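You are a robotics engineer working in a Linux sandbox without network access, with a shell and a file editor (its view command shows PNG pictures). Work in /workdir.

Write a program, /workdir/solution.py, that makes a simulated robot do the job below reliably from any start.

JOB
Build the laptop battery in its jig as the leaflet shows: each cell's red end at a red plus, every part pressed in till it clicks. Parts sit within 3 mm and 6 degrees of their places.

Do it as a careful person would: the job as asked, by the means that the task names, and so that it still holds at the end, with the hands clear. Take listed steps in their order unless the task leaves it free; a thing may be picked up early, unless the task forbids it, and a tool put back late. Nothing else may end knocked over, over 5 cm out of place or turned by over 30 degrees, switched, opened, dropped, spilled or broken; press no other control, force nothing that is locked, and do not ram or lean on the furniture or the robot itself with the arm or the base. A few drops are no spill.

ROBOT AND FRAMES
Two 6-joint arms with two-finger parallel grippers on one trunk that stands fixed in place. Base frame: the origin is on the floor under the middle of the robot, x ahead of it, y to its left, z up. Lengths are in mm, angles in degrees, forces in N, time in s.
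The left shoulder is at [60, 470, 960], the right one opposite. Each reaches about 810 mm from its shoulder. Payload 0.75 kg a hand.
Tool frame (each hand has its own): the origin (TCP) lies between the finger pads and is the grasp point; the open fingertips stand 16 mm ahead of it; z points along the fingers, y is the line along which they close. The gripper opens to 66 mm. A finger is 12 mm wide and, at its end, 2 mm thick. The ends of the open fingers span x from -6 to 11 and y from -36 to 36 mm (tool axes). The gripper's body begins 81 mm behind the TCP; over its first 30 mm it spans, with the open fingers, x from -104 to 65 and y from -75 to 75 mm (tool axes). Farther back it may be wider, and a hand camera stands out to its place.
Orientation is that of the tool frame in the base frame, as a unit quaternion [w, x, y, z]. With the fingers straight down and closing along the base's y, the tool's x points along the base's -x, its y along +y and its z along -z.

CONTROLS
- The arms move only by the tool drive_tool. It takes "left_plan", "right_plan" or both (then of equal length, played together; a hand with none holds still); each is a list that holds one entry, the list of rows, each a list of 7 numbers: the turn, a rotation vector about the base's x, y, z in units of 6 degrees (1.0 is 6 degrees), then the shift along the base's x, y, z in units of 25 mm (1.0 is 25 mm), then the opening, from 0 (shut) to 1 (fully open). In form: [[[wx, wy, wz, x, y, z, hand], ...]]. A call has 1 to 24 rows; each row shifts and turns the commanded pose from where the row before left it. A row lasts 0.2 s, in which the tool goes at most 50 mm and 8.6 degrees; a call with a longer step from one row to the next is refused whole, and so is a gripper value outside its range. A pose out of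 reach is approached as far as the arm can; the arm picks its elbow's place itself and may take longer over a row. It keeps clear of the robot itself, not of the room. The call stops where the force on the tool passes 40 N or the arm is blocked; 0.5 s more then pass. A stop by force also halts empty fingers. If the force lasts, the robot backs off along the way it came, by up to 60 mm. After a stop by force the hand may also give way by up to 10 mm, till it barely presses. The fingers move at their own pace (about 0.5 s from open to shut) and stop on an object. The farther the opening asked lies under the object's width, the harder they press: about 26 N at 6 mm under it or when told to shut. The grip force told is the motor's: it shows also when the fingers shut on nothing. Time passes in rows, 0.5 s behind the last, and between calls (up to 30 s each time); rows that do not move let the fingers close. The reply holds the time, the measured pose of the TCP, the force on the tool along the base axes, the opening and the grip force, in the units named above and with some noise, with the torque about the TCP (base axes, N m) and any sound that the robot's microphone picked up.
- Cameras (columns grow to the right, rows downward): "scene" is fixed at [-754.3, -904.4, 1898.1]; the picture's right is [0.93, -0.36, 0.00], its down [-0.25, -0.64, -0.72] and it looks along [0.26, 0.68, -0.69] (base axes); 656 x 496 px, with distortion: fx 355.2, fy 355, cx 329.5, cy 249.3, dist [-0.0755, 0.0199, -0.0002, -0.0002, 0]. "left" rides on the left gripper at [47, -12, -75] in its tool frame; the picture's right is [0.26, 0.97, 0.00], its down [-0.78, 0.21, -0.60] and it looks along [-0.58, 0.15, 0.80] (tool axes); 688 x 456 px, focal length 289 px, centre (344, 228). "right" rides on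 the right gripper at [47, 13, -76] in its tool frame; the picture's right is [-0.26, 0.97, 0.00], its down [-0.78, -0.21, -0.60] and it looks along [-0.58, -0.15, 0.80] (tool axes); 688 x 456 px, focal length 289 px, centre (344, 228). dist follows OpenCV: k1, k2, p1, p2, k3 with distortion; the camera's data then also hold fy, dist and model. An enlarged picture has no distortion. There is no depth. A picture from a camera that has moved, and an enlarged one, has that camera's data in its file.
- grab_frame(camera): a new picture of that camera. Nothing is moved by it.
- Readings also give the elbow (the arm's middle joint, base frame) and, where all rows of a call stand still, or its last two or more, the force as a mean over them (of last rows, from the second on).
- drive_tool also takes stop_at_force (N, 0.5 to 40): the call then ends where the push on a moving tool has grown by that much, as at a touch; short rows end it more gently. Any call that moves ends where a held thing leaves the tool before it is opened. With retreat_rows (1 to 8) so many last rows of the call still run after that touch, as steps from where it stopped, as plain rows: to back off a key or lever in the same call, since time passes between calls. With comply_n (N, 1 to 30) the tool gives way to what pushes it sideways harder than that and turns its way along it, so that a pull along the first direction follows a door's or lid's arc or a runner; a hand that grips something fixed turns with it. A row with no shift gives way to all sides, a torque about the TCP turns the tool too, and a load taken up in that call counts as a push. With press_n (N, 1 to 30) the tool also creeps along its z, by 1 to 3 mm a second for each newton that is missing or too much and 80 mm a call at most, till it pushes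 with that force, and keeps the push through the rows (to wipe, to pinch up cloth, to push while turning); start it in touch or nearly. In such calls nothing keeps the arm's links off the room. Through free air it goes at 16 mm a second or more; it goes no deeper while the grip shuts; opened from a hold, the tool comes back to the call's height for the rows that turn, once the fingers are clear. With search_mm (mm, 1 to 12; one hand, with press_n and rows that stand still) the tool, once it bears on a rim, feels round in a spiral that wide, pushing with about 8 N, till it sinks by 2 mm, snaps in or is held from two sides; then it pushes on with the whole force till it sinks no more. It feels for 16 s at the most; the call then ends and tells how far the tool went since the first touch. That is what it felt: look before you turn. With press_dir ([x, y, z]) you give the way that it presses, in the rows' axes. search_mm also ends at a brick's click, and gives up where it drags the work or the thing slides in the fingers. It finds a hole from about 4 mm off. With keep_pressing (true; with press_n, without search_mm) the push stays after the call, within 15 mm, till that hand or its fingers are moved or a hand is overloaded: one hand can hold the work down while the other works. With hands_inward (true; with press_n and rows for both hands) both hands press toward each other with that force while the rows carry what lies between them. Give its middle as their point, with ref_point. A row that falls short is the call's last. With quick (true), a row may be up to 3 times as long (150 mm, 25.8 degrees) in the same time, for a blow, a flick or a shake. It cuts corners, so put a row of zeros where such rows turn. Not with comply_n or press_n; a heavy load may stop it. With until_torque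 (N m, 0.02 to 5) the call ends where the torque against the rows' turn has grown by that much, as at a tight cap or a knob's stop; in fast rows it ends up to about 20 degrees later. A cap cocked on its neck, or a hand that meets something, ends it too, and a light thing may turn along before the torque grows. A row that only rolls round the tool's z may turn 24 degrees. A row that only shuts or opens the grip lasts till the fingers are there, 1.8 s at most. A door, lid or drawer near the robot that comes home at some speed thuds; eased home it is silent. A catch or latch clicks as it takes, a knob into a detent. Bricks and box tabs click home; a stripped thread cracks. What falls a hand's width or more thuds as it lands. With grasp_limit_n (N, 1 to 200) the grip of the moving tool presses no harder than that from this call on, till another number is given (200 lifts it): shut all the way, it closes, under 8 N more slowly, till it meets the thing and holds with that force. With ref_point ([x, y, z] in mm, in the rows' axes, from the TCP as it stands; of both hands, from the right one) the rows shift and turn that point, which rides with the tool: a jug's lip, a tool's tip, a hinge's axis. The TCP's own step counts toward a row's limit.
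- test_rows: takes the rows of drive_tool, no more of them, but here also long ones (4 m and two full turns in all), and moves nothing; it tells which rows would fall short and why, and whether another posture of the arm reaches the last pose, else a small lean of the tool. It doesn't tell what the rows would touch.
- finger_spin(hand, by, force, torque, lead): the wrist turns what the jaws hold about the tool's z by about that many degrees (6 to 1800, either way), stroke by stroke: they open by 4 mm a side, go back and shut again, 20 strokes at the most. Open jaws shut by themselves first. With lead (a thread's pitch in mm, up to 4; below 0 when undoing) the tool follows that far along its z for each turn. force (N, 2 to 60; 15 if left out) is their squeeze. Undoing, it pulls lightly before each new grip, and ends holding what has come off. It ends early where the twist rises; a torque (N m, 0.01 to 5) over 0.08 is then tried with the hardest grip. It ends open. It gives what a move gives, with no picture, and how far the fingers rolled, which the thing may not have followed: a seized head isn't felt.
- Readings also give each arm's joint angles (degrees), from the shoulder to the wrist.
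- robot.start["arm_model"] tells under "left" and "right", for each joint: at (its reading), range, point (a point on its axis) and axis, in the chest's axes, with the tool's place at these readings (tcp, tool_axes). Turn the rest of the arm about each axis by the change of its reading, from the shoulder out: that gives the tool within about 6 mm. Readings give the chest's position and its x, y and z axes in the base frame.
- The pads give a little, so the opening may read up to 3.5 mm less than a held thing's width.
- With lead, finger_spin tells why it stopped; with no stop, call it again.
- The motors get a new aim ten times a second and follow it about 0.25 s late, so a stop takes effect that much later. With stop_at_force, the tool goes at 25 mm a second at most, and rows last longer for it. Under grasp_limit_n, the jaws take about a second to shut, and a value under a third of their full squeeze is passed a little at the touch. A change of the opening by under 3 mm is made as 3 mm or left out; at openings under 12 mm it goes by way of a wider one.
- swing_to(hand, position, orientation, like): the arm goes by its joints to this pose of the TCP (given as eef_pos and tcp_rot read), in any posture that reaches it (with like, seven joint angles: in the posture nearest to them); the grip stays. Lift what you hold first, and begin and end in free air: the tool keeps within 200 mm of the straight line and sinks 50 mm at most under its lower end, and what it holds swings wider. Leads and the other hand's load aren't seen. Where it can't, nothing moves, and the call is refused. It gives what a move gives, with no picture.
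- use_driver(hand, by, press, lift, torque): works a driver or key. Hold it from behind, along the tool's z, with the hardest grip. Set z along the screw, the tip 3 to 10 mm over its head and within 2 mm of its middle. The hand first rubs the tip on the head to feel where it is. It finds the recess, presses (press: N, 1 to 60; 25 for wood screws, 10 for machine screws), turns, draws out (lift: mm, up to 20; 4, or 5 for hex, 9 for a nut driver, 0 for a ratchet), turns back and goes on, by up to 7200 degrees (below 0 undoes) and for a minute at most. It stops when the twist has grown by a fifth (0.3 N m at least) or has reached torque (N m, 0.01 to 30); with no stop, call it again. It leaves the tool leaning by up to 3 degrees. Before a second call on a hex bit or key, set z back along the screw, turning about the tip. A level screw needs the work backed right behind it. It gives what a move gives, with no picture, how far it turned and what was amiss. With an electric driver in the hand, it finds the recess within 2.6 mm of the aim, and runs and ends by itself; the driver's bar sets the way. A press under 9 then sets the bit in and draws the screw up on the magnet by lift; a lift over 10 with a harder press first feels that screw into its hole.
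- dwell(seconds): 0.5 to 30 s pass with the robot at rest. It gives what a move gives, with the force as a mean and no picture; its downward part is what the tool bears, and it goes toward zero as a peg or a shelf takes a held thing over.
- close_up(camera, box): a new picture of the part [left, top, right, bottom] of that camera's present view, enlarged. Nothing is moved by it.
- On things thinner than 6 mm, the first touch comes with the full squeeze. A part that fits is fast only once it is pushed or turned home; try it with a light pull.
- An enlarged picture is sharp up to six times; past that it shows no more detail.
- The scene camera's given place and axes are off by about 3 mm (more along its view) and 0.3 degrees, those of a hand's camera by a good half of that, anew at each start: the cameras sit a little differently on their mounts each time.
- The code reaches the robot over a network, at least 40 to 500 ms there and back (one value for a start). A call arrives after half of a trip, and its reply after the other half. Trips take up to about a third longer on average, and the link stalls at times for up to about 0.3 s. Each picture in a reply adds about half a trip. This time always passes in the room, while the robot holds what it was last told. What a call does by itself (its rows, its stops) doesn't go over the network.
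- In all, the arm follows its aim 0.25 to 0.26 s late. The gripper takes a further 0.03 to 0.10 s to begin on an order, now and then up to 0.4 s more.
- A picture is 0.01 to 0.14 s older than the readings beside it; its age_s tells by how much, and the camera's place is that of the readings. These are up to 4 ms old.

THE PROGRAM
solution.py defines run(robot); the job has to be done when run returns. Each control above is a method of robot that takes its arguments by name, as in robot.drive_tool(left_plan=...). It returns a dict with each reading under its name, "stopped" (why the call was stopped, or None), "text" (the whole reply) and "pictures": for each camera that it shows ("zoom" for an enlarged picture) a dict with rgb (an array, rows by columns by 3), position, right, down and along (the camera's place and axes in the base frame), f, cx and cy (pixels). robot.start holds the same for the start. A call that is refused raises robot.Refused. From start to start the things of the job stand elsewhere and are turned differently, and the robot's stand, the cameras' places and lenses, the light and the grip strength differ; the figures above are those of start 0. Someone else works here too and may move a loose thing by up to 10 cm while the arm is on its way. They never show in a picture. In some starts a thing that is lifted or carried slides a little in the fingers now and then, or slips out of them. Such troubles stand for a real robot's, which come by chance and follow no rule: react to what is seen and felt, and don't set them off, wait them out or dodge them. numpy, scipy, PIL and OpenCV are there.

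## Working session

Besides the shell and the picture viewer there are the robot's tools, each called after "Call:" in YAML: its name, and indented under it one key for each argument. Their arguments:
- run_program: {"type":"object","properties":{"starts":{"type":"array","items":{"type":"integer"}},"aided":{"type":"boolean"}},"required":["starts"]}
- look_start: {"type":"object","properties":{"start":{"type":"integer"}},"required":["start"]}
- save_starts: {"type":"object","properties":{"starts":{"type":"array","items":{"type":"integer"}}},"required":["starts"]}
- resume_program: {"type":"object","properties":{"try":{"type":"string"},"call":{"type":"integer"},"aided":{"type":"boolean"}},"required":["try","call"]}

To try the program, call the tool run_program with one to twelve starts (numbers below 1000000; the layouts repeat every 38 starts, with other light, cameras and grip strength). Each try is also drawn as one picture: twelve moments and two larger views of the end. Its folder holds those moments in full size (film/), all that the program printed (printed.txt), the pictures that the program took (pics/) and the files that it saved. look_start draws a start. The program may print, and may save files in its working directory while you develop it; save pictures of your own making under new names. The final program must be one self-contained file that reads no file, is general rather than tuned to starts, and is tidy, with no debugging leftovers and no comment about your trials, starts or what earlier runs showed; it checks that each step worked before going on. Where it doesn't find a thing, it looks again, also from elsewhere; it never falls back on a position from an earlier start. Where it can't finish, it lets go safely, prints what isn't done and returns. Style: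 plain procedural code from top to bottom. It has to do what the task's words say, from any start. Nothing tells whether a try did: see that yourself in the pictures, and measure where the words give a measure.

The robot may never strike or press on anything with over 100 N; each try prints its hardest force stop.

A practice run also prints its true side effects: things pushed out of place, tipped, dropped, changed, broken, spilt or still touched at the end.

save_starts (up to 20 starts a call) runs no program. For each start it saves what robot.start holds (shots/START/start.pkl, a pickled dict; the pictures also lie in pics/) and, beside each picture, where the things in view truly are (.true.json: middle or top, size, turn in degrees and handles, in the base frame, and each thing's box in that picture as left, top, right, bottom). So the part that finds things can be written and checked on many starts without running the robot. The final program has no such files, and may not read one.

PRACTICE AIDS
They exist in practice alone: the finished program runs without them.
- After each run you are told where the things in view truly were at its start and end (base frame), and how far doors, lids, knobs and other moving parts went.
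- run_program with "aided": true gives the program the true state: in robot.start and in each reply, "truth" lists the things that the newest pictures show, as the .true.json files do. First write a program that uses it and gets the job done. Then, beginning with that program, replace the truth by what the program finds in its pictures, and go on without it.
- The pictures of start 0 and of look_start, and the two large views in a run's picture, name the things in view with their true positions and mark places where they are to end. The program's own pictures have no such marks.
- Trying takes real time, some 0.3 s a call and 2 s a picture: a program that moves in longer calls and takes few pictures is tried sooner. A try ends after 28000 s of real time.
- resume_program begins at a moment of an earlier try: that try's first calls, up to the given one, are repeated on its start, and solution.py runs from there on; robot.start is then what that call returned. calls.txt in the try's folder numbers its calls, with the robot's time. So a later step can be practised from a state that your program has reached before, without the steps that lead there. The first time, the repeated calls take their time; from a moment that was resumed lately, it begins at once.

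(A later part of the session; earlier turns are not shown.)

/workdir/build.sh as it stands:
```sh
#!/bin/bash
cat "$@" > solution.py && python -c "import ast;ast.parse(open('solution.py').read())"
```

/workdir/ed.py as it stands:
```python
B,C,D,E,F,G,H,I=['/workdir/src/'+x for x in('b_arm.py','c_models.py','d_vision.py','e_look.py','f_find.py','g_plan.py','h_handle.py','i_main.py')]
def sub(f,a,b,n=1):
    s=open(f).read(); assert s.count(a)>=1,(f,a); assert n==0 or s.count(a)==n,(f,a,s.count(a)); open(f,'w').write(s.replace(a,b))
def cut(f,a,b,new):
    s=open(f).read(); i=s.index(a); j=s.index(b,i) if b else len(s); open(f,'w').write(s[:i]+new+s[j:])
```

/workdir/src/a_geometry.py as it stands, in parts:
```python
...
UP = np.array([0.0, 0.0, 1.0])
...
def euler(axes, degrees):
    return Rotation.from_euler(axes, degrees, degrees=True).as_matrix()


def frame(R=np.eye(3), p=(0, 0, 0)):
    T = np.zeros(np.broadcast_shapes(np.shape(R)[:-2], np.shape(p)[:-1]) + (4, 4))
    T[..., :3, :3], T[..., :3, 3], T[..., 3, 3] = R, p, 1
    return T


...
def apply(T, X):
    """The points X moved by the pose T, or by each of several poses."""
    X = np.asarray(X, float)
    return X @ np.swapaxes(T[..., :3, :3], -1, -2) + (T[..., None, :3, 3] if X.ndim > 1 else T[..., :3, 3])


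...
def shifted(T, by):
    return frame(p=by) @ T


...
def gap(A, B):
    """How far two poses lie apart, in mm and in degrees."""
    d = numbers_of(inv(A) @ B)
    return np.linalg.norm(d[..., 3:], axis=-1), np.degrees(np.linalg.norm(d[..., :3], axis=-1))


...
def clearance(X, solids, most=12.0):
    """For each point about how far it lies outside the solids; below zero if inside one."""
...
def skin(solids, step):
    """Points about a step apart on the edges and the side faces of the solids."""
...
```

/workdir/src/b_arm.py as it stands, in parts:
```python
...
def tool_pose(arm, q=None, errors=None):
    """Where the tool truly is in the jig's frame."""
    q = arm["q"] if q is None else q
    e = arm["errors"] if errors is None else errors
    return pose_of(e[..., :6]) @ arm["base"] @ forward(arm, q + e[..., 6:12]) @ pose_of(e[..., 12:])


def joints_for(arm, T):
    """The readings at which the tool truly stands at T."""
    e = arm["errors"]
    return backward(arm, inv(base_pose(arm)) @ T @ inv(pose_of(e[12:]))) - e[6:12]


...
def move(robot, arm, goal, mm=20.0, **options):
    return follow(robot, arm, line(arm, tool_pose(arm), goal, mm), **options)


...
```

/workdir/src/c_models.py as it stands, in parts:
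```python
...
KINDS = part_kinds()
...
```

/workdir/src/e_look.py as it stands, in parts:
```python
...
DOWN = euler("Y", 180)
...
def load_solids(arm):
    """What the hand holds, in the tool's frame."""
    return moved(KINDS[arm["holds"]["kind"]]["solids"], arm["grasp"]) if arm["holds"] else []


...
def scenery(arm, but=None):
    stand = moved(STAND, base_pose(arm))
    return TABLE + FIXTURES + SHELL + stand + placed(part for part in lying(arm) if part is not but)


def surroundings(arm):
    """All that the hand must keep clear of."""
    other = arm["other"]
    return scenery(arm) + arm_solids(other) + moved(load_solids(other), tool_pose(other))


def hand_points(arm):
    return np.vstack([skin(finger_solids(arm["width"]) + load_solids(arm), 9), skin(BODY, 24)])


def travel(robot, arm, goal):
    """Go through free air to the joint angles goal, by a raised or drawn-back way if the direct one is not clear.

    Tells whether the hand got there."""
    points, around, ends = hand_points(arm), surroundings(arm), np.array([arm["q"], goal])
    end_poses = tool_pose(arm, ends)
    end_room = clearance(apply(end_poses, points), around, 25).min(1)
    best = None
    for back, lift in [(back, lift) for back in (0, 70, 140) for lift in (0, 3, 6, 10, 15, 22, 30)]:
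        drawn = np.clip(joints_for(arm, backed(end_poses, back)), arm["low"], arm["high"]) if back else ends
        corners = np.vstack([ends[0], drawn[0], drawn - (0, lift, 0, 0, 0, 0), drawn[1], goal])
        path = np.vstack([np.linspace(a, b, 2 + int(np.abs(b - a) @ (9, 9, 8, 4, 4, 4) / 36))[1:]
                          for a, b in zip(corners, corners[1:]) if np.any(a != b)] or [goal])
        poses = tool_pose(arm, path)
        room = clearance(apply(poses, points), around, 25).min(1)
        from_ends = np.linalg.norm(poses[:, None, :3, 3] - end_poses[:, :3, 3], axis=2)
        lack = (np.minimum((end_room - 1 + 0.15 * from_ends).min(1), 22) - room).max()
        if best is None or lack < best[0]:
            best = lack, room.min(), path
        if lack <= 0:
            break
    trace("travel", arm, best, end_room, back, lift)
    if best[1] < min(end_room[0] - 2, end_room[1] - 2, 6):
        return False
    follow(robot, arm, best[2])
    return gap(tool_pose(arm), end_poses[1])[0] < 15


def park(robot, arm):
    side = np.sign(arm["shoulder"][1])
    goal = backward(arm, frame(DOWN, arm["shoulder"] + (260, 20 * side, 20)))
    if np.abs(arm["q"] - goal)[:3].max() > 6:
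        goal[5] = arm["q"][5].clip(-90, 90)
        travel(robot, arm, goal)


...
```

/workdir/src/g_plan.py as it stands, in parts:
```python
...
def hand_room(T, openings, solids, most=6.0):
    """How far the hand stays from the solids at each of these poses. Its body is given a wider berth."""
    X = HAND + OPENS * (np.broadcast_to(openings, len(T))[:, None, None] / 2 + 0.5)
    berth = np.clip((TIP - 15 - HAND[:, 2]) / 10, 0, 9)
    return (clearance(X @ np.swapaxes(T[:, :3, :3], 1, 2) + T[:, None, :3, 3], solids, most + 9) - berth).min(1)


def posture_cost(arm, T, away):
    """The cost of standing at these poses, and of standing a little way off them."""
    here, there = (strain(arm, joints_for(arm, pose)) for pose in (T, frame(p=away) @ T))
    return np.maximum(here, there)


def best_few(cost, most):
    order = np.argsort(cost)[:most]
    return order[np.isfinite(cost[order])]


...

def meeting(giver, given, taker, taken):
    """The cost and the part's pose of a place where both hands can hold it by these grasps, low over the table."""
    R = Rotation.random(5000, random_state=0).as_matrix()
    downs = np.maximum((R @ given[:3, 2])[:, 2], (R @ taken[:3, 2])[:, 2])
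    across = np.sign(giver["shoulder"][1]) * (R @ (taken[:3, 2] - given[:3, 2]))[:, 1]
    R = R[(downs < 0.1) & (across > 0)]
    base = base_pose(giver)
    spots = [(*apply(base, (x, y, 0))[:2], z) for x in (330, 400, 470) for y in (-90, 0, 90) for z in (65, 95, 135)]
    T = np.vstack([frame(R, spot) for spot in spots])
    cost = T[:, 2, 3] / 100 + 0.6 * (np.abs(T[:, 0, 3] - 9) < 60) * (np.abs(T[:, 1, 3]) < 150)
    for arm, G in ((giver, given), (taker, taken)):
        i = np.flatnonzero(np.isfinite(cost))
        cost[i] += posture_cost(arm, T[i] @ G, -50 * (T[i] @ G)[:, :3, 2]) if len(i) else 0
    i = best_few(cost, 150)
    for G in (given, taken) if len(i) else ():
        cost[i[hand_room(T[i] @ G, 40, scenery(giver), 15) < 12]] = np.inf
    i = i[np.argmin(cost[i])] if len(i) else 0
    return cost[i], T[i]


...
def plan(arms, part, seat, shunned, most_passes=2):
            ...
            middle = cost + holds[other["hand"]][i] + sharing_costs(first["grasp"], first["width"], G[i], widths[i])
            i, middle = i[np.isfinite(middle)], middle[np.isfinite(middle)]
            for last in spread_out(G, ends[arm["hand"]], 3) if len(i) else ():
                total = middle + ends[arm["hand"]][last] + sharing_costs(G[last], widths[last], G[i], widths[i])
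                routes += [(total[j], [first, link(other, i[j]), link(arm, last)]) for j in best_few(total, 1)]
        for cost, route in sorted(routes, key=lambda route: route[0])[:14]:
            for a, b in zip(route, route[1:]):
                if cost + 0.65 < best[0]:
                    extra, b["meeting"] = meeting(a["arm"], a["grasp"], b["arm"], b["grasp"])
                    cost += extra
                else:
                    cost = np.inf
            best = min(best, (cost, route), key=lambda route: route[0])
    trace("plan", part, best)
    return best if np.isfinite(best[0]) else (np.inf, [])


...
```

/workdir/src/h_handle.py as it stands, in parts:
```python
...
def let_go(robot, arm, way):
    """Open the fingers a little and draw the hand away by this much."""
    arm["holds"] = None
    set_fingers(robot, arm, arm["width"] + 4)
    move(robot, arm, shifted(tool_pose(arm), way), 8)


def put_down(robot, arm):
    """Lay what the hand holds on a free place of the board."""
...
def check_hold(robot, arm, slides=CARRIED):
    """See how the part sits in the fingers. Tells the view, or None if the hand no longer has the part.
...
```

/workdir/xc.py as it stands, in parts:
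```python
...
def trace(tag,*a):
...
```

```bash
cd /workdir && cat src/h_handle.py
```

```text
# ---------------------------------------------------------------- taking, passing and seating a part

# Ways in which a part may have slid in the fingers: from which grasp, degrees, mm, draws to search, handicap.
CARRIED = (("first_grasp", (2, 3, 1.5), (1, 0.4, 0.7), 600, 0), ("grasp", (3, 12, 3), (4, 0.6, 4), 900, 0.11),
           ("grasp", (4, 30, 4), (10, 0.8, 10), 4000, 0.18))
LOWERED = (("grasp", 0.4, 0.25, 0, 0), ("grasp", (1, 14, 1), 0.4, 1500, 0.16))


def has_hold(arm):
    return abs(arm["width"] - arm["pinch"] + 1) < max(2.2, 0.2 * arm["pinch"])


def shut_on(robot, arm, part, hold):
    """Shut the fingers on a part, which the hold's grasp centres between them. Tells whether they have it."""
    set_fingers(robot, arm, 0)
    arm["pinch"] = hold["width"]
    if not has_hold(arm):
        return False
    meant, grasp = inv(hold["grasp"]), inv(tool_pose(arm)) @ part["T"]
    slip = numbers_of(grasp @ inv(meant)) * (0, 1, 0, 1, 0, 1)
    arm["holds"], arm["grasp"] = part, pose_of(slip) @ meant
    arm["grasp"][[0, 2], 3] = grasp[[0, 2], 3]
    arm["first_grasp"], part["cov"] = arm["grasp"], None
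    return True


def let_go(robot, arm, way):
    """Open the fingers a little and draw the hand away by this much."""
    arm["holds"] = None
    set_fingers(robot, arm, arm["width"] + 4)
    move(robot, arm, shifted(tool_pose(arm), way), 8)


def put_down(robot, arm):
    """Lay what the hand holds on a free place of the board."""
    R = (euler("Z", np.arange(0, 360, 30)[:, None])[:, None] @ DOWN @ euler("Y", np.arange(-60, 61, 15)[:, None]))
    T = frame(R.reshape(-1, 3, 3))
    load, points = skin(load_solids(arm), 9), hand_points(arm)
    lowest, middle = apply(T, points)[..., 2].min(1), apply(T, arm["grasp"][:3, 3])
    T[:, :3, 3] = np.c_[-middle[:, :2], 1 - lowest]
    fall = middle[:, 2] - lowest
    spots = [(x, y, 0) for x in (-70, 0, 100, 140) for y in range(-280, 281, 40)]
    T = np.vstack([shifted(T, spot) for spot in spots])
    cost = posture_cost(arm, T, 30 * UP) + np.tile(fall, len(spots)) / 4 + gap(tool_pose(arm), T)[0] / 200
    around = surroundings(arm)[2:]
    for i in best_few(cost, 1500):
        if clearance(apply(T[i], load), around, 20).min() > 15 and clearance(apply(T[i], points), around).min() > 6:
            park(robot, arm["other"])
            if travel(robot, arm, joints_for(arm, shifted(T[i], 25 * UP))):
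                move(robot, arm, T[i], 6)
            break
    trace("put down", tool_pose(arm)[:3, 3])
    let_go(robot, arm, 30 * UP)


def check_hold(robot, arm, slides=CARRIED):
    """See how the part sits in the fingers. Tells the view, or None if the hand no longer has the part.

    The more it would have to have slid since it was taken, the better the picture must bear that out."""
    part, view, best, paints = arm["holds"], look(robot, arm), None, []
    if arm["width"] < 2 * KINDS[part["kind"]]["half"].min() - 6:
        arm["holds"] = None
        return None
    for start, degrees, mm, tries, handicap in slides:
        to_part = inv(arm[start]) @ frame(p=TIPS - 3 * UP)
        R, A = to_part[:3, :3], np.eye(6)
        A[:3, :3], A[3:, 3:], A[3:, :3] = R, R, np.cross(to_part[:3, 3], R.T).T
        cov = A @ doubt(degrees, mm) @ A.T
        found = fit_part(part["kind"], [view], tool_pose(arm) @ arm[start], cov, others(arm, part), tries)
        trace("held", arm, view, found, start)
        paints.append(found["paint"])
        score = (found["share"] * found["seen"] + 8) / (found["seen"] + 20) - handicap - found["surprise"] / 100
        if found["paint"] > (-0.25 if found["share"] > 0.9 and found["seen"] > 60 else 0) and score > (best[0] if best else 0.5 if has_hold(arm) else 0.56):
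            best = score, found["T"], start
        if best and best[0] > 0.7:
            break
    if best:
        arm["grasp"] = inv(tool_pose(arm)) @ best[1]
        arm["first_grasp"] = arm[best[2]]
        arm["pinch"] = arm["pinch"] if has_hold(arm) else arm["width"] + 1
        carry(arm)
        return view
    if has_hold(arm) and (arm["width"] > 1.5 or paints[0] > 0):
        return view
    if arm["width"] > 1.5:
        put_down(robot, arm)
    arm["holds"] = None
    return None


def pick(robot, arm, part, hold):
    """Take a lying part. Tells whether the hand has it afterwards."""
    cov, part["cov"] = part["cov"], None
    park(robot, arm["other"])
    set_fingers(robot, arm, hold["opening"])
    if not travel(robot, arm, joints_for(arm, backed(part["T"] @ hold["grasp"], 35))):
        return False
    view = look(robot, arm)
    found = fit_part(part["kind"], [view], part["T"], cov + doubt(0.6, 0.7), others(arm, part))
    trace("pick", arm, view, found, part)
    if found["seen"] > 20 and (found["share"] < 0.5 or found["paint"] < 0.1 or found["surprise"] > 20):
        return False
    part["T"] = found["T"]
    goal = part["T"] @ hold["grasp"]
    move(robot, arm, backed(goal, 22))
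    play = settle(robot, arm, backed(goal, 8), goal, 0.9)
    thin = hand_room(goal[None], hold["opening"], scenery(arm)[:2])[0] < 1.6
    swing(robot, arm, joints_for(arm, shifted(goal, -1.5 * thin * UP)), play)
    if not shut_on(robot, arm, part, hold):
        trace("missed", arm["width"])
        set_fingers(robot, arm, max(hold["opening"], arm["width"] + 5))
        move(robot, arm, backed(goal, 35), 10)
        return False
    move(robot, arm, shifted(goal, 28 * UP), 8)
    return check_hold(robot, arm) is not None


def hand_over(robot, giver, hold):
    """Pass the part to the other hand. Tells whether that hand has it afterwards."""
    taker, part = giver["other"], giver["holds"]
    park(robot, taker)
    arrived = travel(robot, giver, joints_for(giver, hold["meeting"] @ inv(giver["grasp"])))
    if not check_hold(robot, giver) or not arrived:
        return False
    set_fingers(robot, taker, hold["width"] + 12)
    if not travel(robot, taker, joints_for(taker, backed(part["T"] @ hold["grasp"], 55))):
        return False
    seen = part["T"]
    for mm in (25, 20):
        view = look(robot, taker)
        found = fit_part(part["kind"], [view], part["T"], doubt(1.5, 1.5), others(taker, part))
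        trace("offer", taker, view, found, part)
        seen = found["T"] if found["share"] > 0.55 else seen
        move(robot, taker, backed(seen @ hold["grasp"], mm))
    goal = seen @ hold["grasp"]
    play = settle(robot, taker, backed(goal, 10), goal, 1.0)
    swing(robot, taker, joints_for(taker, goal), play)
    part["T"] = seen
    leaver = giver if has_hold(giver) and shut_on(robot, taker, part, hold) else taker
    leaver["holds"] = None
    set_fingers(robot, leaver, max(leaver["width"], hold["width"] * (leaver is taker)) + 13)
    move(robot, leaver, backed(tool_pose(leaver), 55), 10)
    park(robot, leaver)
    return check_hold(robot, leaver["other"]) is not None and leaver is giver


def shell_pose(arm, view):
    """The shell has a little play in its jig: where this view shows it."""
    covered = {**view, "covers": view["covers"] + FIXTURES[1:] + placed(arm["parts"])}
    found = fit(SHELL, [covered], np.eye(4), doubt((0.05, 0.05, 0.3), (0.7, 0.7, 0.1)), 0)
    trace("shell", found)
    return found["T"] if found["share"] > 0.55 and found["seen"] > 60 else np.eye(4)


def push_home(robot, arm, q, play, most):
    """Push down harder and harder until it clicks, then ease off."""
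    clicks = arm["clicks"]
    for force in np.arange(5, most + 1, 4.5):
        stopped = swing(robot, arm, q, play + pushing(arm, q, force))
        trace("push", arm, force)
        if stopped or arm["clicks"] > clicks or arm["force"][2] > 33:
            break
    swing(robot, arm, q, play)


def way_in(arm, seat, drop):
    """The held part's poses on its way into a seat. One that fits closely is set against its stop with one end first."""
    kind = KINDS[arm["holds"]["kind"]]
    rim, tuck, foot = kind["rim"], kind.get("tuck", 0), seat[:3, 3] - kind["half"][2] * UP
    end = -np.sign(foot[1]) if abs(foot[1]) > 50 else np.copysign(1, (seat @ inv(arm["grasp"]))[1, 3] - foot[1])

    def pose(height, along, slope):
        tilt = turn((-end * slope / (2 * kind["half"][1]), 0, 0))
        return frame(tilt, foot + (0, end * along * (tuck > 0), height + slope / 2)) @ shifted(seat, -foot)

    middle = pose(rim - 2 - tuck / 2, 1.8, tuck / 2) if tuck else pose((rim + drop) / 2, 0, 0)
    return np.array([pose(rim + 12, -3.5, tuck), pose(rim + 2, -3.5, tuck), middle, pose(drop - 1.5 * (drop == 0), 0.5, 0)])


def insert(robot, arm, seat, aside):
    """Lower the held part into its seat and let go. Tells whether it went in; if not, it is kept in the hand."""
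    part, kind, clicks = arm["holds"], KINDS[arm["holds"]["kind"]], arm["clicks"]
    park(robot, arm["other"])
    _, seat, drop = placing(arm, seat)
    arrived = travel(robot, arm, joints_for(arm, way_in(arm, seat, drop)[0] @ inv(arm["grasp"])))
    view = check_hold(robot, arm)
    if not view or not arrived:
        return False
    cost, seat, drop = placing(arm, seat)
    if not np.isfinite(cost):
        return False
    seat = shell_pose(arm, view) @ seat
    above, ready, *down = way_in(arm, shifted(seat, (*aside, 0)), drop) @ inv(arm["grasp"])
    move(robot, arm, above, 10)
    play = settle(robot, arm, ready, down[0], 0.5, kind["half"][1])
    for T in down:
        swing(robot, arm, joints_for(arm, T), play)
        trace("lower", arm, T, seat)
    rest(robot, arm)
    if arm["clicks"] == clicks:
        if not check_hold(robot, arm, LOWERED):
            move(robot, arm, above, 8)
            return False
        off = min(misfit(part, shifted(seat, height * UP)) for height in (drop, kind.get("proud", 0)))
        trace("in", off)
        if drop == 0 and off < 5:
            push_home(robot, arm, joints_for(arm, shifted(down[-1], 1.5 * UP)), play, 24)
        if off > 3.5 and arm["clicks"] == clicks:
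            move(robot, arm, shifted(tool_pose(arm), (above[2, 3] - tool_pose(arm)[2, 3]) * UP), 6)
            return False
    let_go(robot, arm, 25 * UP)
    part["T"] = seat
    return True


# ---------------------------------------------------------------- pressing and sliding with the fingertips

PLACES = np.array([0, -0.35, 0.35, -0.7, 0.7])            # where along a part they may touch it


def fingertip_poses(part, spots):
    """For each spot the poses, leaning every way and square to a part, in which the fingertips' lowest edge is there."""
    heading = euler("Z", np.degrees(np.arctan2(-part["T"][0, 1], part["T"][1, 1])))
    leans = [(a, b) for a in range(-50, 51, 10) for b in range(-50, 51, 10)]
    R = (heading @ euler("XY", leans)[:, None] @ euler("Z", np.arange(0, 360, 90)[:, None]) @ DOWN).reshape(-1, 3, 3)
    lowest = TIPS + np.outer(np.clip(-R[:, 2, 0] * 40, -5, 5), (1, 0, 0))
    return np.array([frame(R, spot - (R @ lowest[..., None])[..., 0]) for spot in spots])


def touch(robot, arms, T, cost, is_clear):
    """Bring the shut fingers of either hand down to the cheapest of these poses that is clear.

    Tells the arm, the tool's pose and the joints' play, or None if none can be reached."""
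    costs = np.array([cost + 4 * (1 + T[:, 2, 2]) + posture_cost(arm, T, 20 * UP)
                      + np.abs(joints_for(arm, T) - arm["q"]).sum(1) / 150 for arm in arms])
    choices = ((arms[k // len(T)], T[k % len(T)]) for k in best_few(costs.ravel(), 200))
    arm, goal = next((choice for choice in choices if is_clear(*choice)), (None, None))
    if not arm:
        return None
    park(robot, arm["other"])
    set_fingers(robot, arm, 0)
    if not travel(robot, arm, joints_for(arm, shifted(goal, 20 * UP))):
        return None
    look(robot, arm)
    play = settle(robot, arm, shifted(goal, 5 * UP), goal, 0.7)
    swing(robot, arm, joints_for(arm, goal), play)
    trace("touch", arm, apply(goal, TIPS))
    return arm, goal, play


def press(robot, arms, part, along, most):
    """Press a part that lies in its seat, about so far along it, until it clicks."""
    half, P = KINDS[part["kind"]]["half"], part["T"]
    T = fingertip_poses(part, apply(P, np.outer(PLACES, (0, half[1], 0))) + half[2] * UP)
    slant, lengthwise = np.abs(T[..., 2, 0]), np.abs(T[..., :3, 0] @ P[:3, 1])
    cost = 8 * np.abs(PLACES - along)[:, None] + slant + 3 * (half[0] < 12) * (slant + lengthwise)
    clicks, around = clicks_heard(arms), scenery(arms[0], part)
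    touching = touch(robot, arms, T.reshape(-1, 4, 4), cost.ravel(),
                     lambda _, pose: hand_room(shifted(pose, UP)[None], 0, around)[0] > 0.3)
    part["cov"] = None
    if touching:
        arm, goal, play = touching
        if clicks_heard(arms) == clicks:
            push_home(robot, arm, joints_for(arm, goal), play, most)
        move(robot, arm, shifted(goal, 25 * UP), 10)


def pushed(part, point, shift):
    """The poses that a lying part goes through while it is pushed along the table at a point of its own."""
    poses, spread = [part["T"]], KINDS[part["kind"]]["half"][1] ** 2 / 3
    for _ in range(5):
        T = poses[-1]
        swerve = np.cross(UP, T[:3, :3] @ point)
        spin = swerve @ shift / 5 / (spread + swerve @ swerve)
        poses.append(frame(turn(spin * UP) @ T[:3, :3], T[:3, 3] + shift / 5 - spin * swerve))
    return np.array(poses[1:])


def pulls(arms, part, seat):
    """The ways to draw a part sideways to a free place, the best first: where it is hooked, the shift, and its pose then."""
    P, kind, around = part["T"], KINDS[part["kind"]], scenery(arms[0], part)[2:]
    half, body, found = kind["half"], skin(kind["solids"], 12), []
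    room = min(clearance(apply(P, body), around).min() - 0.5, 8)
    ways = [way for way in np.outer((1, -1), unit(np.cross(UP, P[:3, 1]))) if way[0] < 0.3]
    for way, along, far in itertools.product(ways, PLACES, (25, 50, 75)):
        point = np.array([0, along * half[1], 0]) - half[0] * way @ P[:3, :3]
        poses = pushed(part, point, far * way)
        if clearance(apply(poses, body), around).min() >= room:
            part["T"] = poses[-1]
            reach = min(reach_to(arm, apply(poses[-1], (0, s * half[1] / 2, 0))) for arm in arms for s in (-1, 1))
            cost = min(plan(arms, part, seat, (), 0)[0], 4) + reach / 40 + abs(along)
            found.append((cost, apply(P, point), far * way, poses[-1]))
            part["T"] = P
    return [pull[1:] for pull in sorted(found, key=lambda pull: pull[0])]


def draw_nearer(robot, arms, part, seat):
    """Hook the fingertips behind a part that is out of reach and draw it nearer. Tells whether that could be tried."""
    around, height = scenery(arms[0], part), min(KINDS[part["kind"]]["half"][2] - 1, 5)
    part["cov"] = None
    for point, shift, result in pulls(arms, part, seat):
        way, rise = unit(shift), max(ground_level(point + shift) + height + 2 - point[2], 0)
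        T = fingertip_poses(part, [point - back * way - 2 * UP for back in (16, 23, 30)]).reshape(-1, 4, 4)

        def path_from(pose):
            steps = np.arange(5, (point + shift - apply(pose, TIPS)) @ way - 4, 5)
            return shifted(pose, np.outer(steps, way) + np.outer(np.minimum(steps / 25, 1), rise * UP))

        def is_clear(arm, pose):
            return (hand_room(pose[None], 0, placed([part]))[0] > 2
                    and np.isfinite(strain(arm, joints_for(arm, path_from(pose)))).all()
                    and hand_room(np.array([pose, *path_from(pose)]), 0, around).min() > 0.3)

        touching = touch(robot, arms, T, 2 * np.abs(T[:, :3, 1] @ way), is_clear)
        trace("draw", point, shift, touching is not None)
        if touching:
            arm, goal, _ = touching
            for stretch in np.array_split(joints_for(arm, path_from(goal)), 3):
                follow(robot, arm, stretch)
            part["T"] = result
            trace("drawn", result[:3, 3], apply(tool_pose(arm), TIPS), apply(path_from(goal)[-1], TIPS), arm["force"])
            move(robot, arm, shifted(tool_pose(arm), 30 * UP - 8 * way), 10)
            return True
    return False
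```

```bash
cd /workdir && cp -r src src_bak4 && cat > /tmp/p1.py <<'EOF'
from ed import *
sub(G,'def meeting(giver, given, taker, taken):','def meeting(part, giver, given, taker, taken):')
sub(G,'''    cost = T[:, 2, 3] / 100 + 0.6 * (np.abs(T[:, 0, 3] - 9) < 60) * (np.abs(T[:, 1, 3]) < 150)
''','''    kind, around = KINDS[part["kind"]], scenery(giver, part)
    cost = T[:, 2, 3] / 100 + 0.6 * (np.abs(T[:, 0, 3] - 9) < 60) * (np.abs(T[:, 1, 3]) < 150)
    cost[T[:, 2, 3] - np.abs(T[:, 2, :3]) @ kind["half"] < 30] = np.inf
''')
sub(G,'''        cost[i[hand_room(T[i] @ G, 40, scenery(giver), 15) < 12]] = np.inf
    i = i[np.argmin(cost[i])] if len(i) else 0
''','''        cost[i[hand_room(T[i] @ G, 40, around, 15) < 12]] = np.inf
    cost[i[clearance(apply(T[i], skin(kind["solids"], 15)), around, 20).min(1) < 18]] = np.inf
    i = i[np.argmin(cost[i])] if len(i) else 0
''')
sub(G,'meeting(a["arm"], a["grasp"], b["arm"], b["grasp"])','meeting(part, a["arm"], a["grasp"], b["arm"], b["grasp"])')
sub(E,'''    if best[1] < min(end_room[0] - 2, end_room[1] - 2, 6):
''','''    if best[1] < min(end_room[0] - 2, max(end_room[1], 1) - 2, 6):
''')
cut(H,'def put_down(robot, arm):','def check_hold(','''def put_down(robot, arm, margin=25.0):
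    """Lay what the hand holds on a free place of the board, feeling its way down from this much above it."""
    R = (euler("Z", np.arange(0, 360, 30)[:, None])[:, None] @ DOWN @ euler("Y", np.arange(-60, 61, 15)[:, None]))
    T = frame(R.reshape(-1, 3, 3))
    load, points = skin(load_solids(arm), 9), hand_points(arm)
    lowest, middle = apply(T, points)[..., 2].min(1), apply(T, arm["grasp"][:3, 3])
    T[:, :3, 3] = np.c_[-middle[:, :2], 1 - lowest]
    fall = middle[:, 2] - lowest
    spots = [(x, y, 0) for x in (-70, 0, 100, 140) for y in range(-280, 281, 40)]
    T = np.vstack([shifted(T, spot) for spot in spots])
    cost = posture_cost(arm, T, margin * UP) + np.tile(fall, len(spots)) / 4 + gap(tool_pose(arm), T)[0] / 200
    park(robot, arm["other"])
    around = surroundings(arm)[2:]
    free = (T[i] for i in best_few(cost, 1500)
            if clearance(apply(T[i], load), around, 20).min() > 15 and clearance(apply(T[i], points), around).min() > 6)
    for goal in itertools.islice(free, 8):
        if travel(robot, arm, joints_for(arm, shifted(goal, margin * UP))):
            break
    else:
        goal = shifted(tool_pose(arm), (1 - apply(tool_pose(arm), points)[:, 2].min()) * UP)
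    for _ in range(3):
        if not move(robot, arm, goal, 6, stop_at_force=15):
            break
    trace("put down", tool_pose(arm)[:3, 3], goal[:3, 3])
    let_go(robot, arm, 30 * UP)


''')
sub(H,'''    if arm["width"] > 1.5:
        put_down(robot, arm)
''','''    if arm["width"] > 1.5:
        put_down(robot, arm, 25 + KINDS[part["kind"]]["half"][1])
''')
EOF
PYTHONPATH=/workdir python /tmp/p1.py && ./build.sh src/*.py xc.py && grep -n -B12 -A6 -E "^[0-9]+ in [3-9]" runs/030_start4/trace.txt | cut -c1-190 | head -150
```

```text
314-471    held first_grasp share 0.72 seen 88 sur 3.0 paint 0.69/0.64 w 17.0 d [ 0.01  3.4  -0.06] [ 1.64  0.16 -0.99] at [ 6.07 74.56 47.2 ] true [6, 74, 48] -90.0/8
315-471    held grasp share 0.88 seen 97 sur 0.6 paint 0.65/0.64 w 17.0 d [ 0.2   8.35 -0.8 ] [ 2.07 -0.02 -2.34] at [ 6.27 74.32 48.6 ] true [6, 74, 48] -90.0/8
316-471    held grasp share 0.86 seen 97 sur 0.2 paint 0.65/0.64 w 17.0 d [ 0.2   8.73 -0.85] [ 2.1  -0.04 -2.46] at [ 6.28 74.3  48.72] true [6, 74, 48] -90.0/8
317-471        shell share 0.66 seen 294 sur 0.1 [0.   0.   0.01 0.14 0.21 0.01]
318-475        settle [-0.03  0.07 -0.06  0.03  0.87 -1.09]
319-478        settle [ 0.06  0.17  0.3   1.54  0.65 -0.84]
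320-481        settle [ 0.05 -0.13 -0.09 -0.53 -0.33 -0.18]
321-484        settle [ 0.05  0.05  0.01 -0.07 -0.1  -0.06]
322-485      lower want [ 3.53 -2.35 13.98] is [ 3.66  0.02  0.29  1.96 -1.08 14.09] F [  9.7 -15.7  -3.8]
323-486      lower want [ 0.  -0.5  6. ] is [-0.3  -0.17  0.19  2.12 -0.58 10.65] F [  8.3 -11.   -1.4]
324-488        look l [ -57.   56.   54.    7.   54. -150.] share 0.80 seen 500 sur 5.4 [-0.02 -0.02  0.08  0.79  0.17 -0.11] 
325-488    held grasp share 0.79 seen 102 sur 0.1 paint 0.76/0.61 w 17.0 d [ 0.   -0.01 -0.02] [-0.04  0.04 -0.07] at [ 8.51 70.59 22.84] true [9, 70, 22] -89.0/19
326:488 in 5.471935988241437
327-489 PLAN cell [ 7.51 71.29 48.03] 2.0 l w18 tip[0, 20, 0] a[-0.0, -0.1, -1.0]
328-491        look l [ -58.   59.   41.   11.   69. -149.] share 0.75 seen 461 sur 1.3 [-0.02 -0.05 -0.01  0.31 -0.1   0.1 ] 
329-491    held first_grasp share 0.85 seen 102 sur 0.1 paint 0.83/0.64 w 17.0 d [ 0.02  0.65 -0.12] [ 0.1   0.04 -0.2 ] at [ 6.97 72.16 48.72] true [8, 72, 47] -88.0/23
330-491        shell share 0.57 seen 284 sur 0.1 [ 0.   -0.   -0.09 -0.03 -0.08  0.  ]
331-495        settle [-0.14  0.09  0.    0.5   0.59 -2.07]
332-498        settle [ 0.13  0.1   0.09 -0.21 -0.01  0.18]
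333-499      lower want [ 3.53 -2.35 13.98] is [ 3.91 -0.05  0.19  0.99 -1.34 14.86] F [ 10.1 -16.   -3.6]
334-500      lower want [-0.  -0.5  6. ] is [ 0.04 -0.26  0.11  1.83 -0.67 11.04] F [  7.7 -11.8  -0.3]
335-502        look l [ -57.   56.   53.    8.   55. -150.] share 0.82 seen 501 sur 2.5 [-0.   -0.01  0.08  0.47 -0.09  0.12] 
336-502    held grasp share 0.83 seen 103 sur 0.1 paint 0.79/0.56 w 17.0 d [ 0.03  0.62 -0.16] [ 0.06  0.03 -0.24] at [ 8.29 70.34 22.93] true [9, 70, 22] -89.0/19
337:502 in 5.29147923026327
338-503 PLAN cell [ 8.23 71.04 47.32] 2.0 l w18 tip[0, 20, 0] a[-0.0, -0.1, -1.0]
339-505        look l [ -58.   60.   39.   11.   71. -149.] share 0.74 seen 459 sur 3.4 [-0.04 -0.04  0.    0.51 -0.23  0.04] 
340-505    held first_grasp share 0.84 seen 103 sur 0.0 paint 0.81/0.67 w 17.0 d [0.   0.42 0.06] [ 0.08  0.01 -0.16] at [ 7.29 72.17 48.45] true [8, 72, 47] -89.0/23
341-505        shell share 0.59 seen 285 sur 0.2 [-0.   -0.   -0.07  0.02 -0.23 -0.  ]
342-509        settle [ 0.26 -0.04  0.03  0.03  0.56 -1.78]
343-512        settle [-0.15  0.16  0.    0.7   0.87  0.51]
344-515        settle [-0.21  0.21 -0.05 -0.06  0.2  -0.32]
345-516      lower want [ 3.53 -1.65 13.98] is [ 3.46 -0.02 -0.18  1.81 -0.91 14.58] F [  9.9 -16.9  -3.5]
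346-517      lower want [-0.   0.2  6. ] is [-0.06 -0.36  0.19  2.43 -0.4  10.59] F [  9.2 -13.   -2. ]
347-519        look l [ -57.   56.   53.    8.   55. -150.] share 0.82 seen 501 sur 1.8 [ 0.01 -0.02  0.05  0.43  0.03  0.01] 
348-519    held grasp share 0.83 seen 103 sur 0.2 paint 0.78/0.61 w 17.0 d [-0.01  0.44  0.15] [ 0.07  0.06 -0.27] at [ 8.87 70.31 22.39] true [10, 70, 22] -89.0/19
349:519 in 5.215899613518162
350-520 PLAN cell [ 9.75 71.01 48.64] 2.0 l w18 tip[0, 20, -1] a[-0.0, -0.1, -1.0]
351-522        look l [ -58.   60.   39.   11.   71. -149.] share 0.74 seen 486 sur 1.3 [-0.01 -0.03 -0.01  0.32 -0.1   0.09] 
352-522    held first_grasp share 0.88 seen 102 sur 0.1 paint 0.83/0.64 w 17.0 d [ 0.01  0.69 -0.  ] [ 0.11 -0.03 -0.34] at [ 5.17 72.25 48.07] true [6, 72, 47] -89.0/23
353-522        shell share 0.63 seen 315 sur 0.2 [-0.    0.    0.06  0.21 -0.19 -0.01]
354-526        settle [ 0.05  0.18 -0.02  0.36  0.83 -1.48]
355-529        settle [-0.02 -0.28  0.13  0.65 -0.01 -0.38]
356-532        settle [-0.03  0.09  0.11 -0.    0.34 -0.86]
357-535        settle [ 0.17  0.13 -0.   -0.35 -0.17  0.45]
358-536      lower want [ 3.53 -3.05 13.98] is [ 3.67  0.05  0.36  0.94 -1.21 14.48] F [ 10.  -14.9  -3.3]
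359-537      lower want [ 0.  -1.2  6. ] is [ 0.09 -0.14  0.26  1.99 -0.47 10.39] F [  9.2 -13.9  -2.7]
360-539        look l [ -57.   58.   50.    9.   58. -151.] share 0.81 seen 512 sur 2.1 [-0.01 -0.01  0.06  0.45 -0.02 -0.04] 
361-539    held grasp share 0.81 seen 108 sur 0.2 paint 0.77/0.58 w 17.0 d [0.01 0.67 0.01] [ 0.05  0.03 -0.41] at [ 8.44 70.39 22.4 ] true [9, 70, 22] -89.0/19
362:539 in 4.802316825029578
363-542 put down [-68.25 102.47  33.45]
364-550        look r [47. 41. 74. 14. 67. 36.] share 0.84 seen 936 sur 3.2 [ 0.    0.01  0.02  0.27 -0.3   0.22] 
365-550    seen cell share 0.85 seen 96 sur 15.0 paint 0.82/1.00 [ -0.48  -0.6    0.33 -67.14  80.82  10.2 ] true [-67, 80, 9] -90.0/0
366-552        look r [ 65.  48.  61. -23.  78.  47.] share 0.89 seen 1208 sur 3.9 [0.09 0.06 0.09 0.39 0.08 0.08] 
367-552    seen cell share 0.93 seen 190 sur 1.0 paint 0.81/1.00 [ -0.41  -0.6    0.39 -66.98  80.87   8.19] true [-67, 80, 9] -90.0/0
368-552 off 74.47190737693204 False False 0
```

```bash
cd /workdir && cat t24.py xlid.py
```

```text
from lib import *
import lib,lay
class Stop(Exception): pass
def setup(s):
    st=pickle.load(open(f'shots/{s}/start.pkl','rb')); L=lay.layout(s)
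    O=np.array([t for t in L if t['name']=='battery shell'][0]['centre'])-[9,0,10]
    arms=[new_arm(st,h) for h in('right','left')]; parts=[]
    for a,b in zip(arms,arms[::-1]): a['other'],a['parts'],a['base']=b,parts,frame(p=-O)
    return arms,parts,L,O
def park_(*a): raise Stop()
if __name__=='__main__':
  for s in [int(a) for a in sys.argv[1:]]:
    arms,parts,L,O=setup(s)
    t=[t for t in L if t['name']=='battery lid'][0]; c=np.array(t['centre'])-O
    for flip in (0,180):
        P=rest_poses('lid',0,np.array([[c[0],c[1],t['yaw']+90+flip]]))[0]
        part={'kind':'lid','T':P,'seated':False,'cov':None}; parts[:]=[part]
        seat=STEPS[-1][1]; t0=time.time()
        cost,route=plan(arms,part,seat,())
        print(s,flip,P[:3,3],'plan %.1f'%cost,len(route),'%.1fs'%(time.time()-t0))
        if route: continue
        def touch_(robot,arms,T,cost,is_clear):
            costs = np.array([cost + 4 * (1 + T[:, 2, 2]) + posture_cost(arm, T, 20 * UP) for arm in arms])
            choices = ((arms[k // len(T)], T[k % len(T)]) for k in best_few(costs.ravel(), 200))
            arm, goal = next((choice for choice in choices if is_clear(*choice)), (None, None))
            print('     feasible',np.isfinite(costs).sum(),None if not arm else (arm['hand'],apply(goal,TIPS),goal[:3,2],goal[:3,0],joints_for(arm,goal)))
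            return (arm,goal,0) if arm else None
        lib.touch=touch_; lib.follow=lib.move=lambda *a:None
        lib.trace=lambda t,*a: print('    ',t,*a) if t=='draw' else None
        for k in range(4):
            ok=draw_nearer(None,arms,part,seat); cost,route=plan(arms,part,seat,())
            print('   ->',ok,numbers_of(part['T'])*np.r_[[57.3]*3,1,1,1],'plan %.1f'%cost,len(route),'%.1fs'%(time.time()-t0))
            if route or not ok: break

STEPS=STEPS[-1:]
PRESSES=PRESSES[:1]
_build=build
def build(robot,arms,kind,seat):
    global press
    class Done(Exception): pass
    def press(*a): raise Done()
    try: return _build(robot,arms,kind,seat)
    except Done: return True
_search=search
def search(robot,arms,kind,near,false):
    global COUNTS
    COUNTS={'lid':1}
    return _search(robot,arms,kind,near,false)
Exp 019: plate gripped by faces (width reads 2.9, grip 33 N), seat = (-4.5,+-35.5,12); detent starts 1 mm above seat; 'heard: snap' at ~8 N in-grip push (joint-space via swing_to works in contact). swing_to is Refused when aim out of reach.
xc.py = experiment harness (Spy robot, say, keep, true, begin).
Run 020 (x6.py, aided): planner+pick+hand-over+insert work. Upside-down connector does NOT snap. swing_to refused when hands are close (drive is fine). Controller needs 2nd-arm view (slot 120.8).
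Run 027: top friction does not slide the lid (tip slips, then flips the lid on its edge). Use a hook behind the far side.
```

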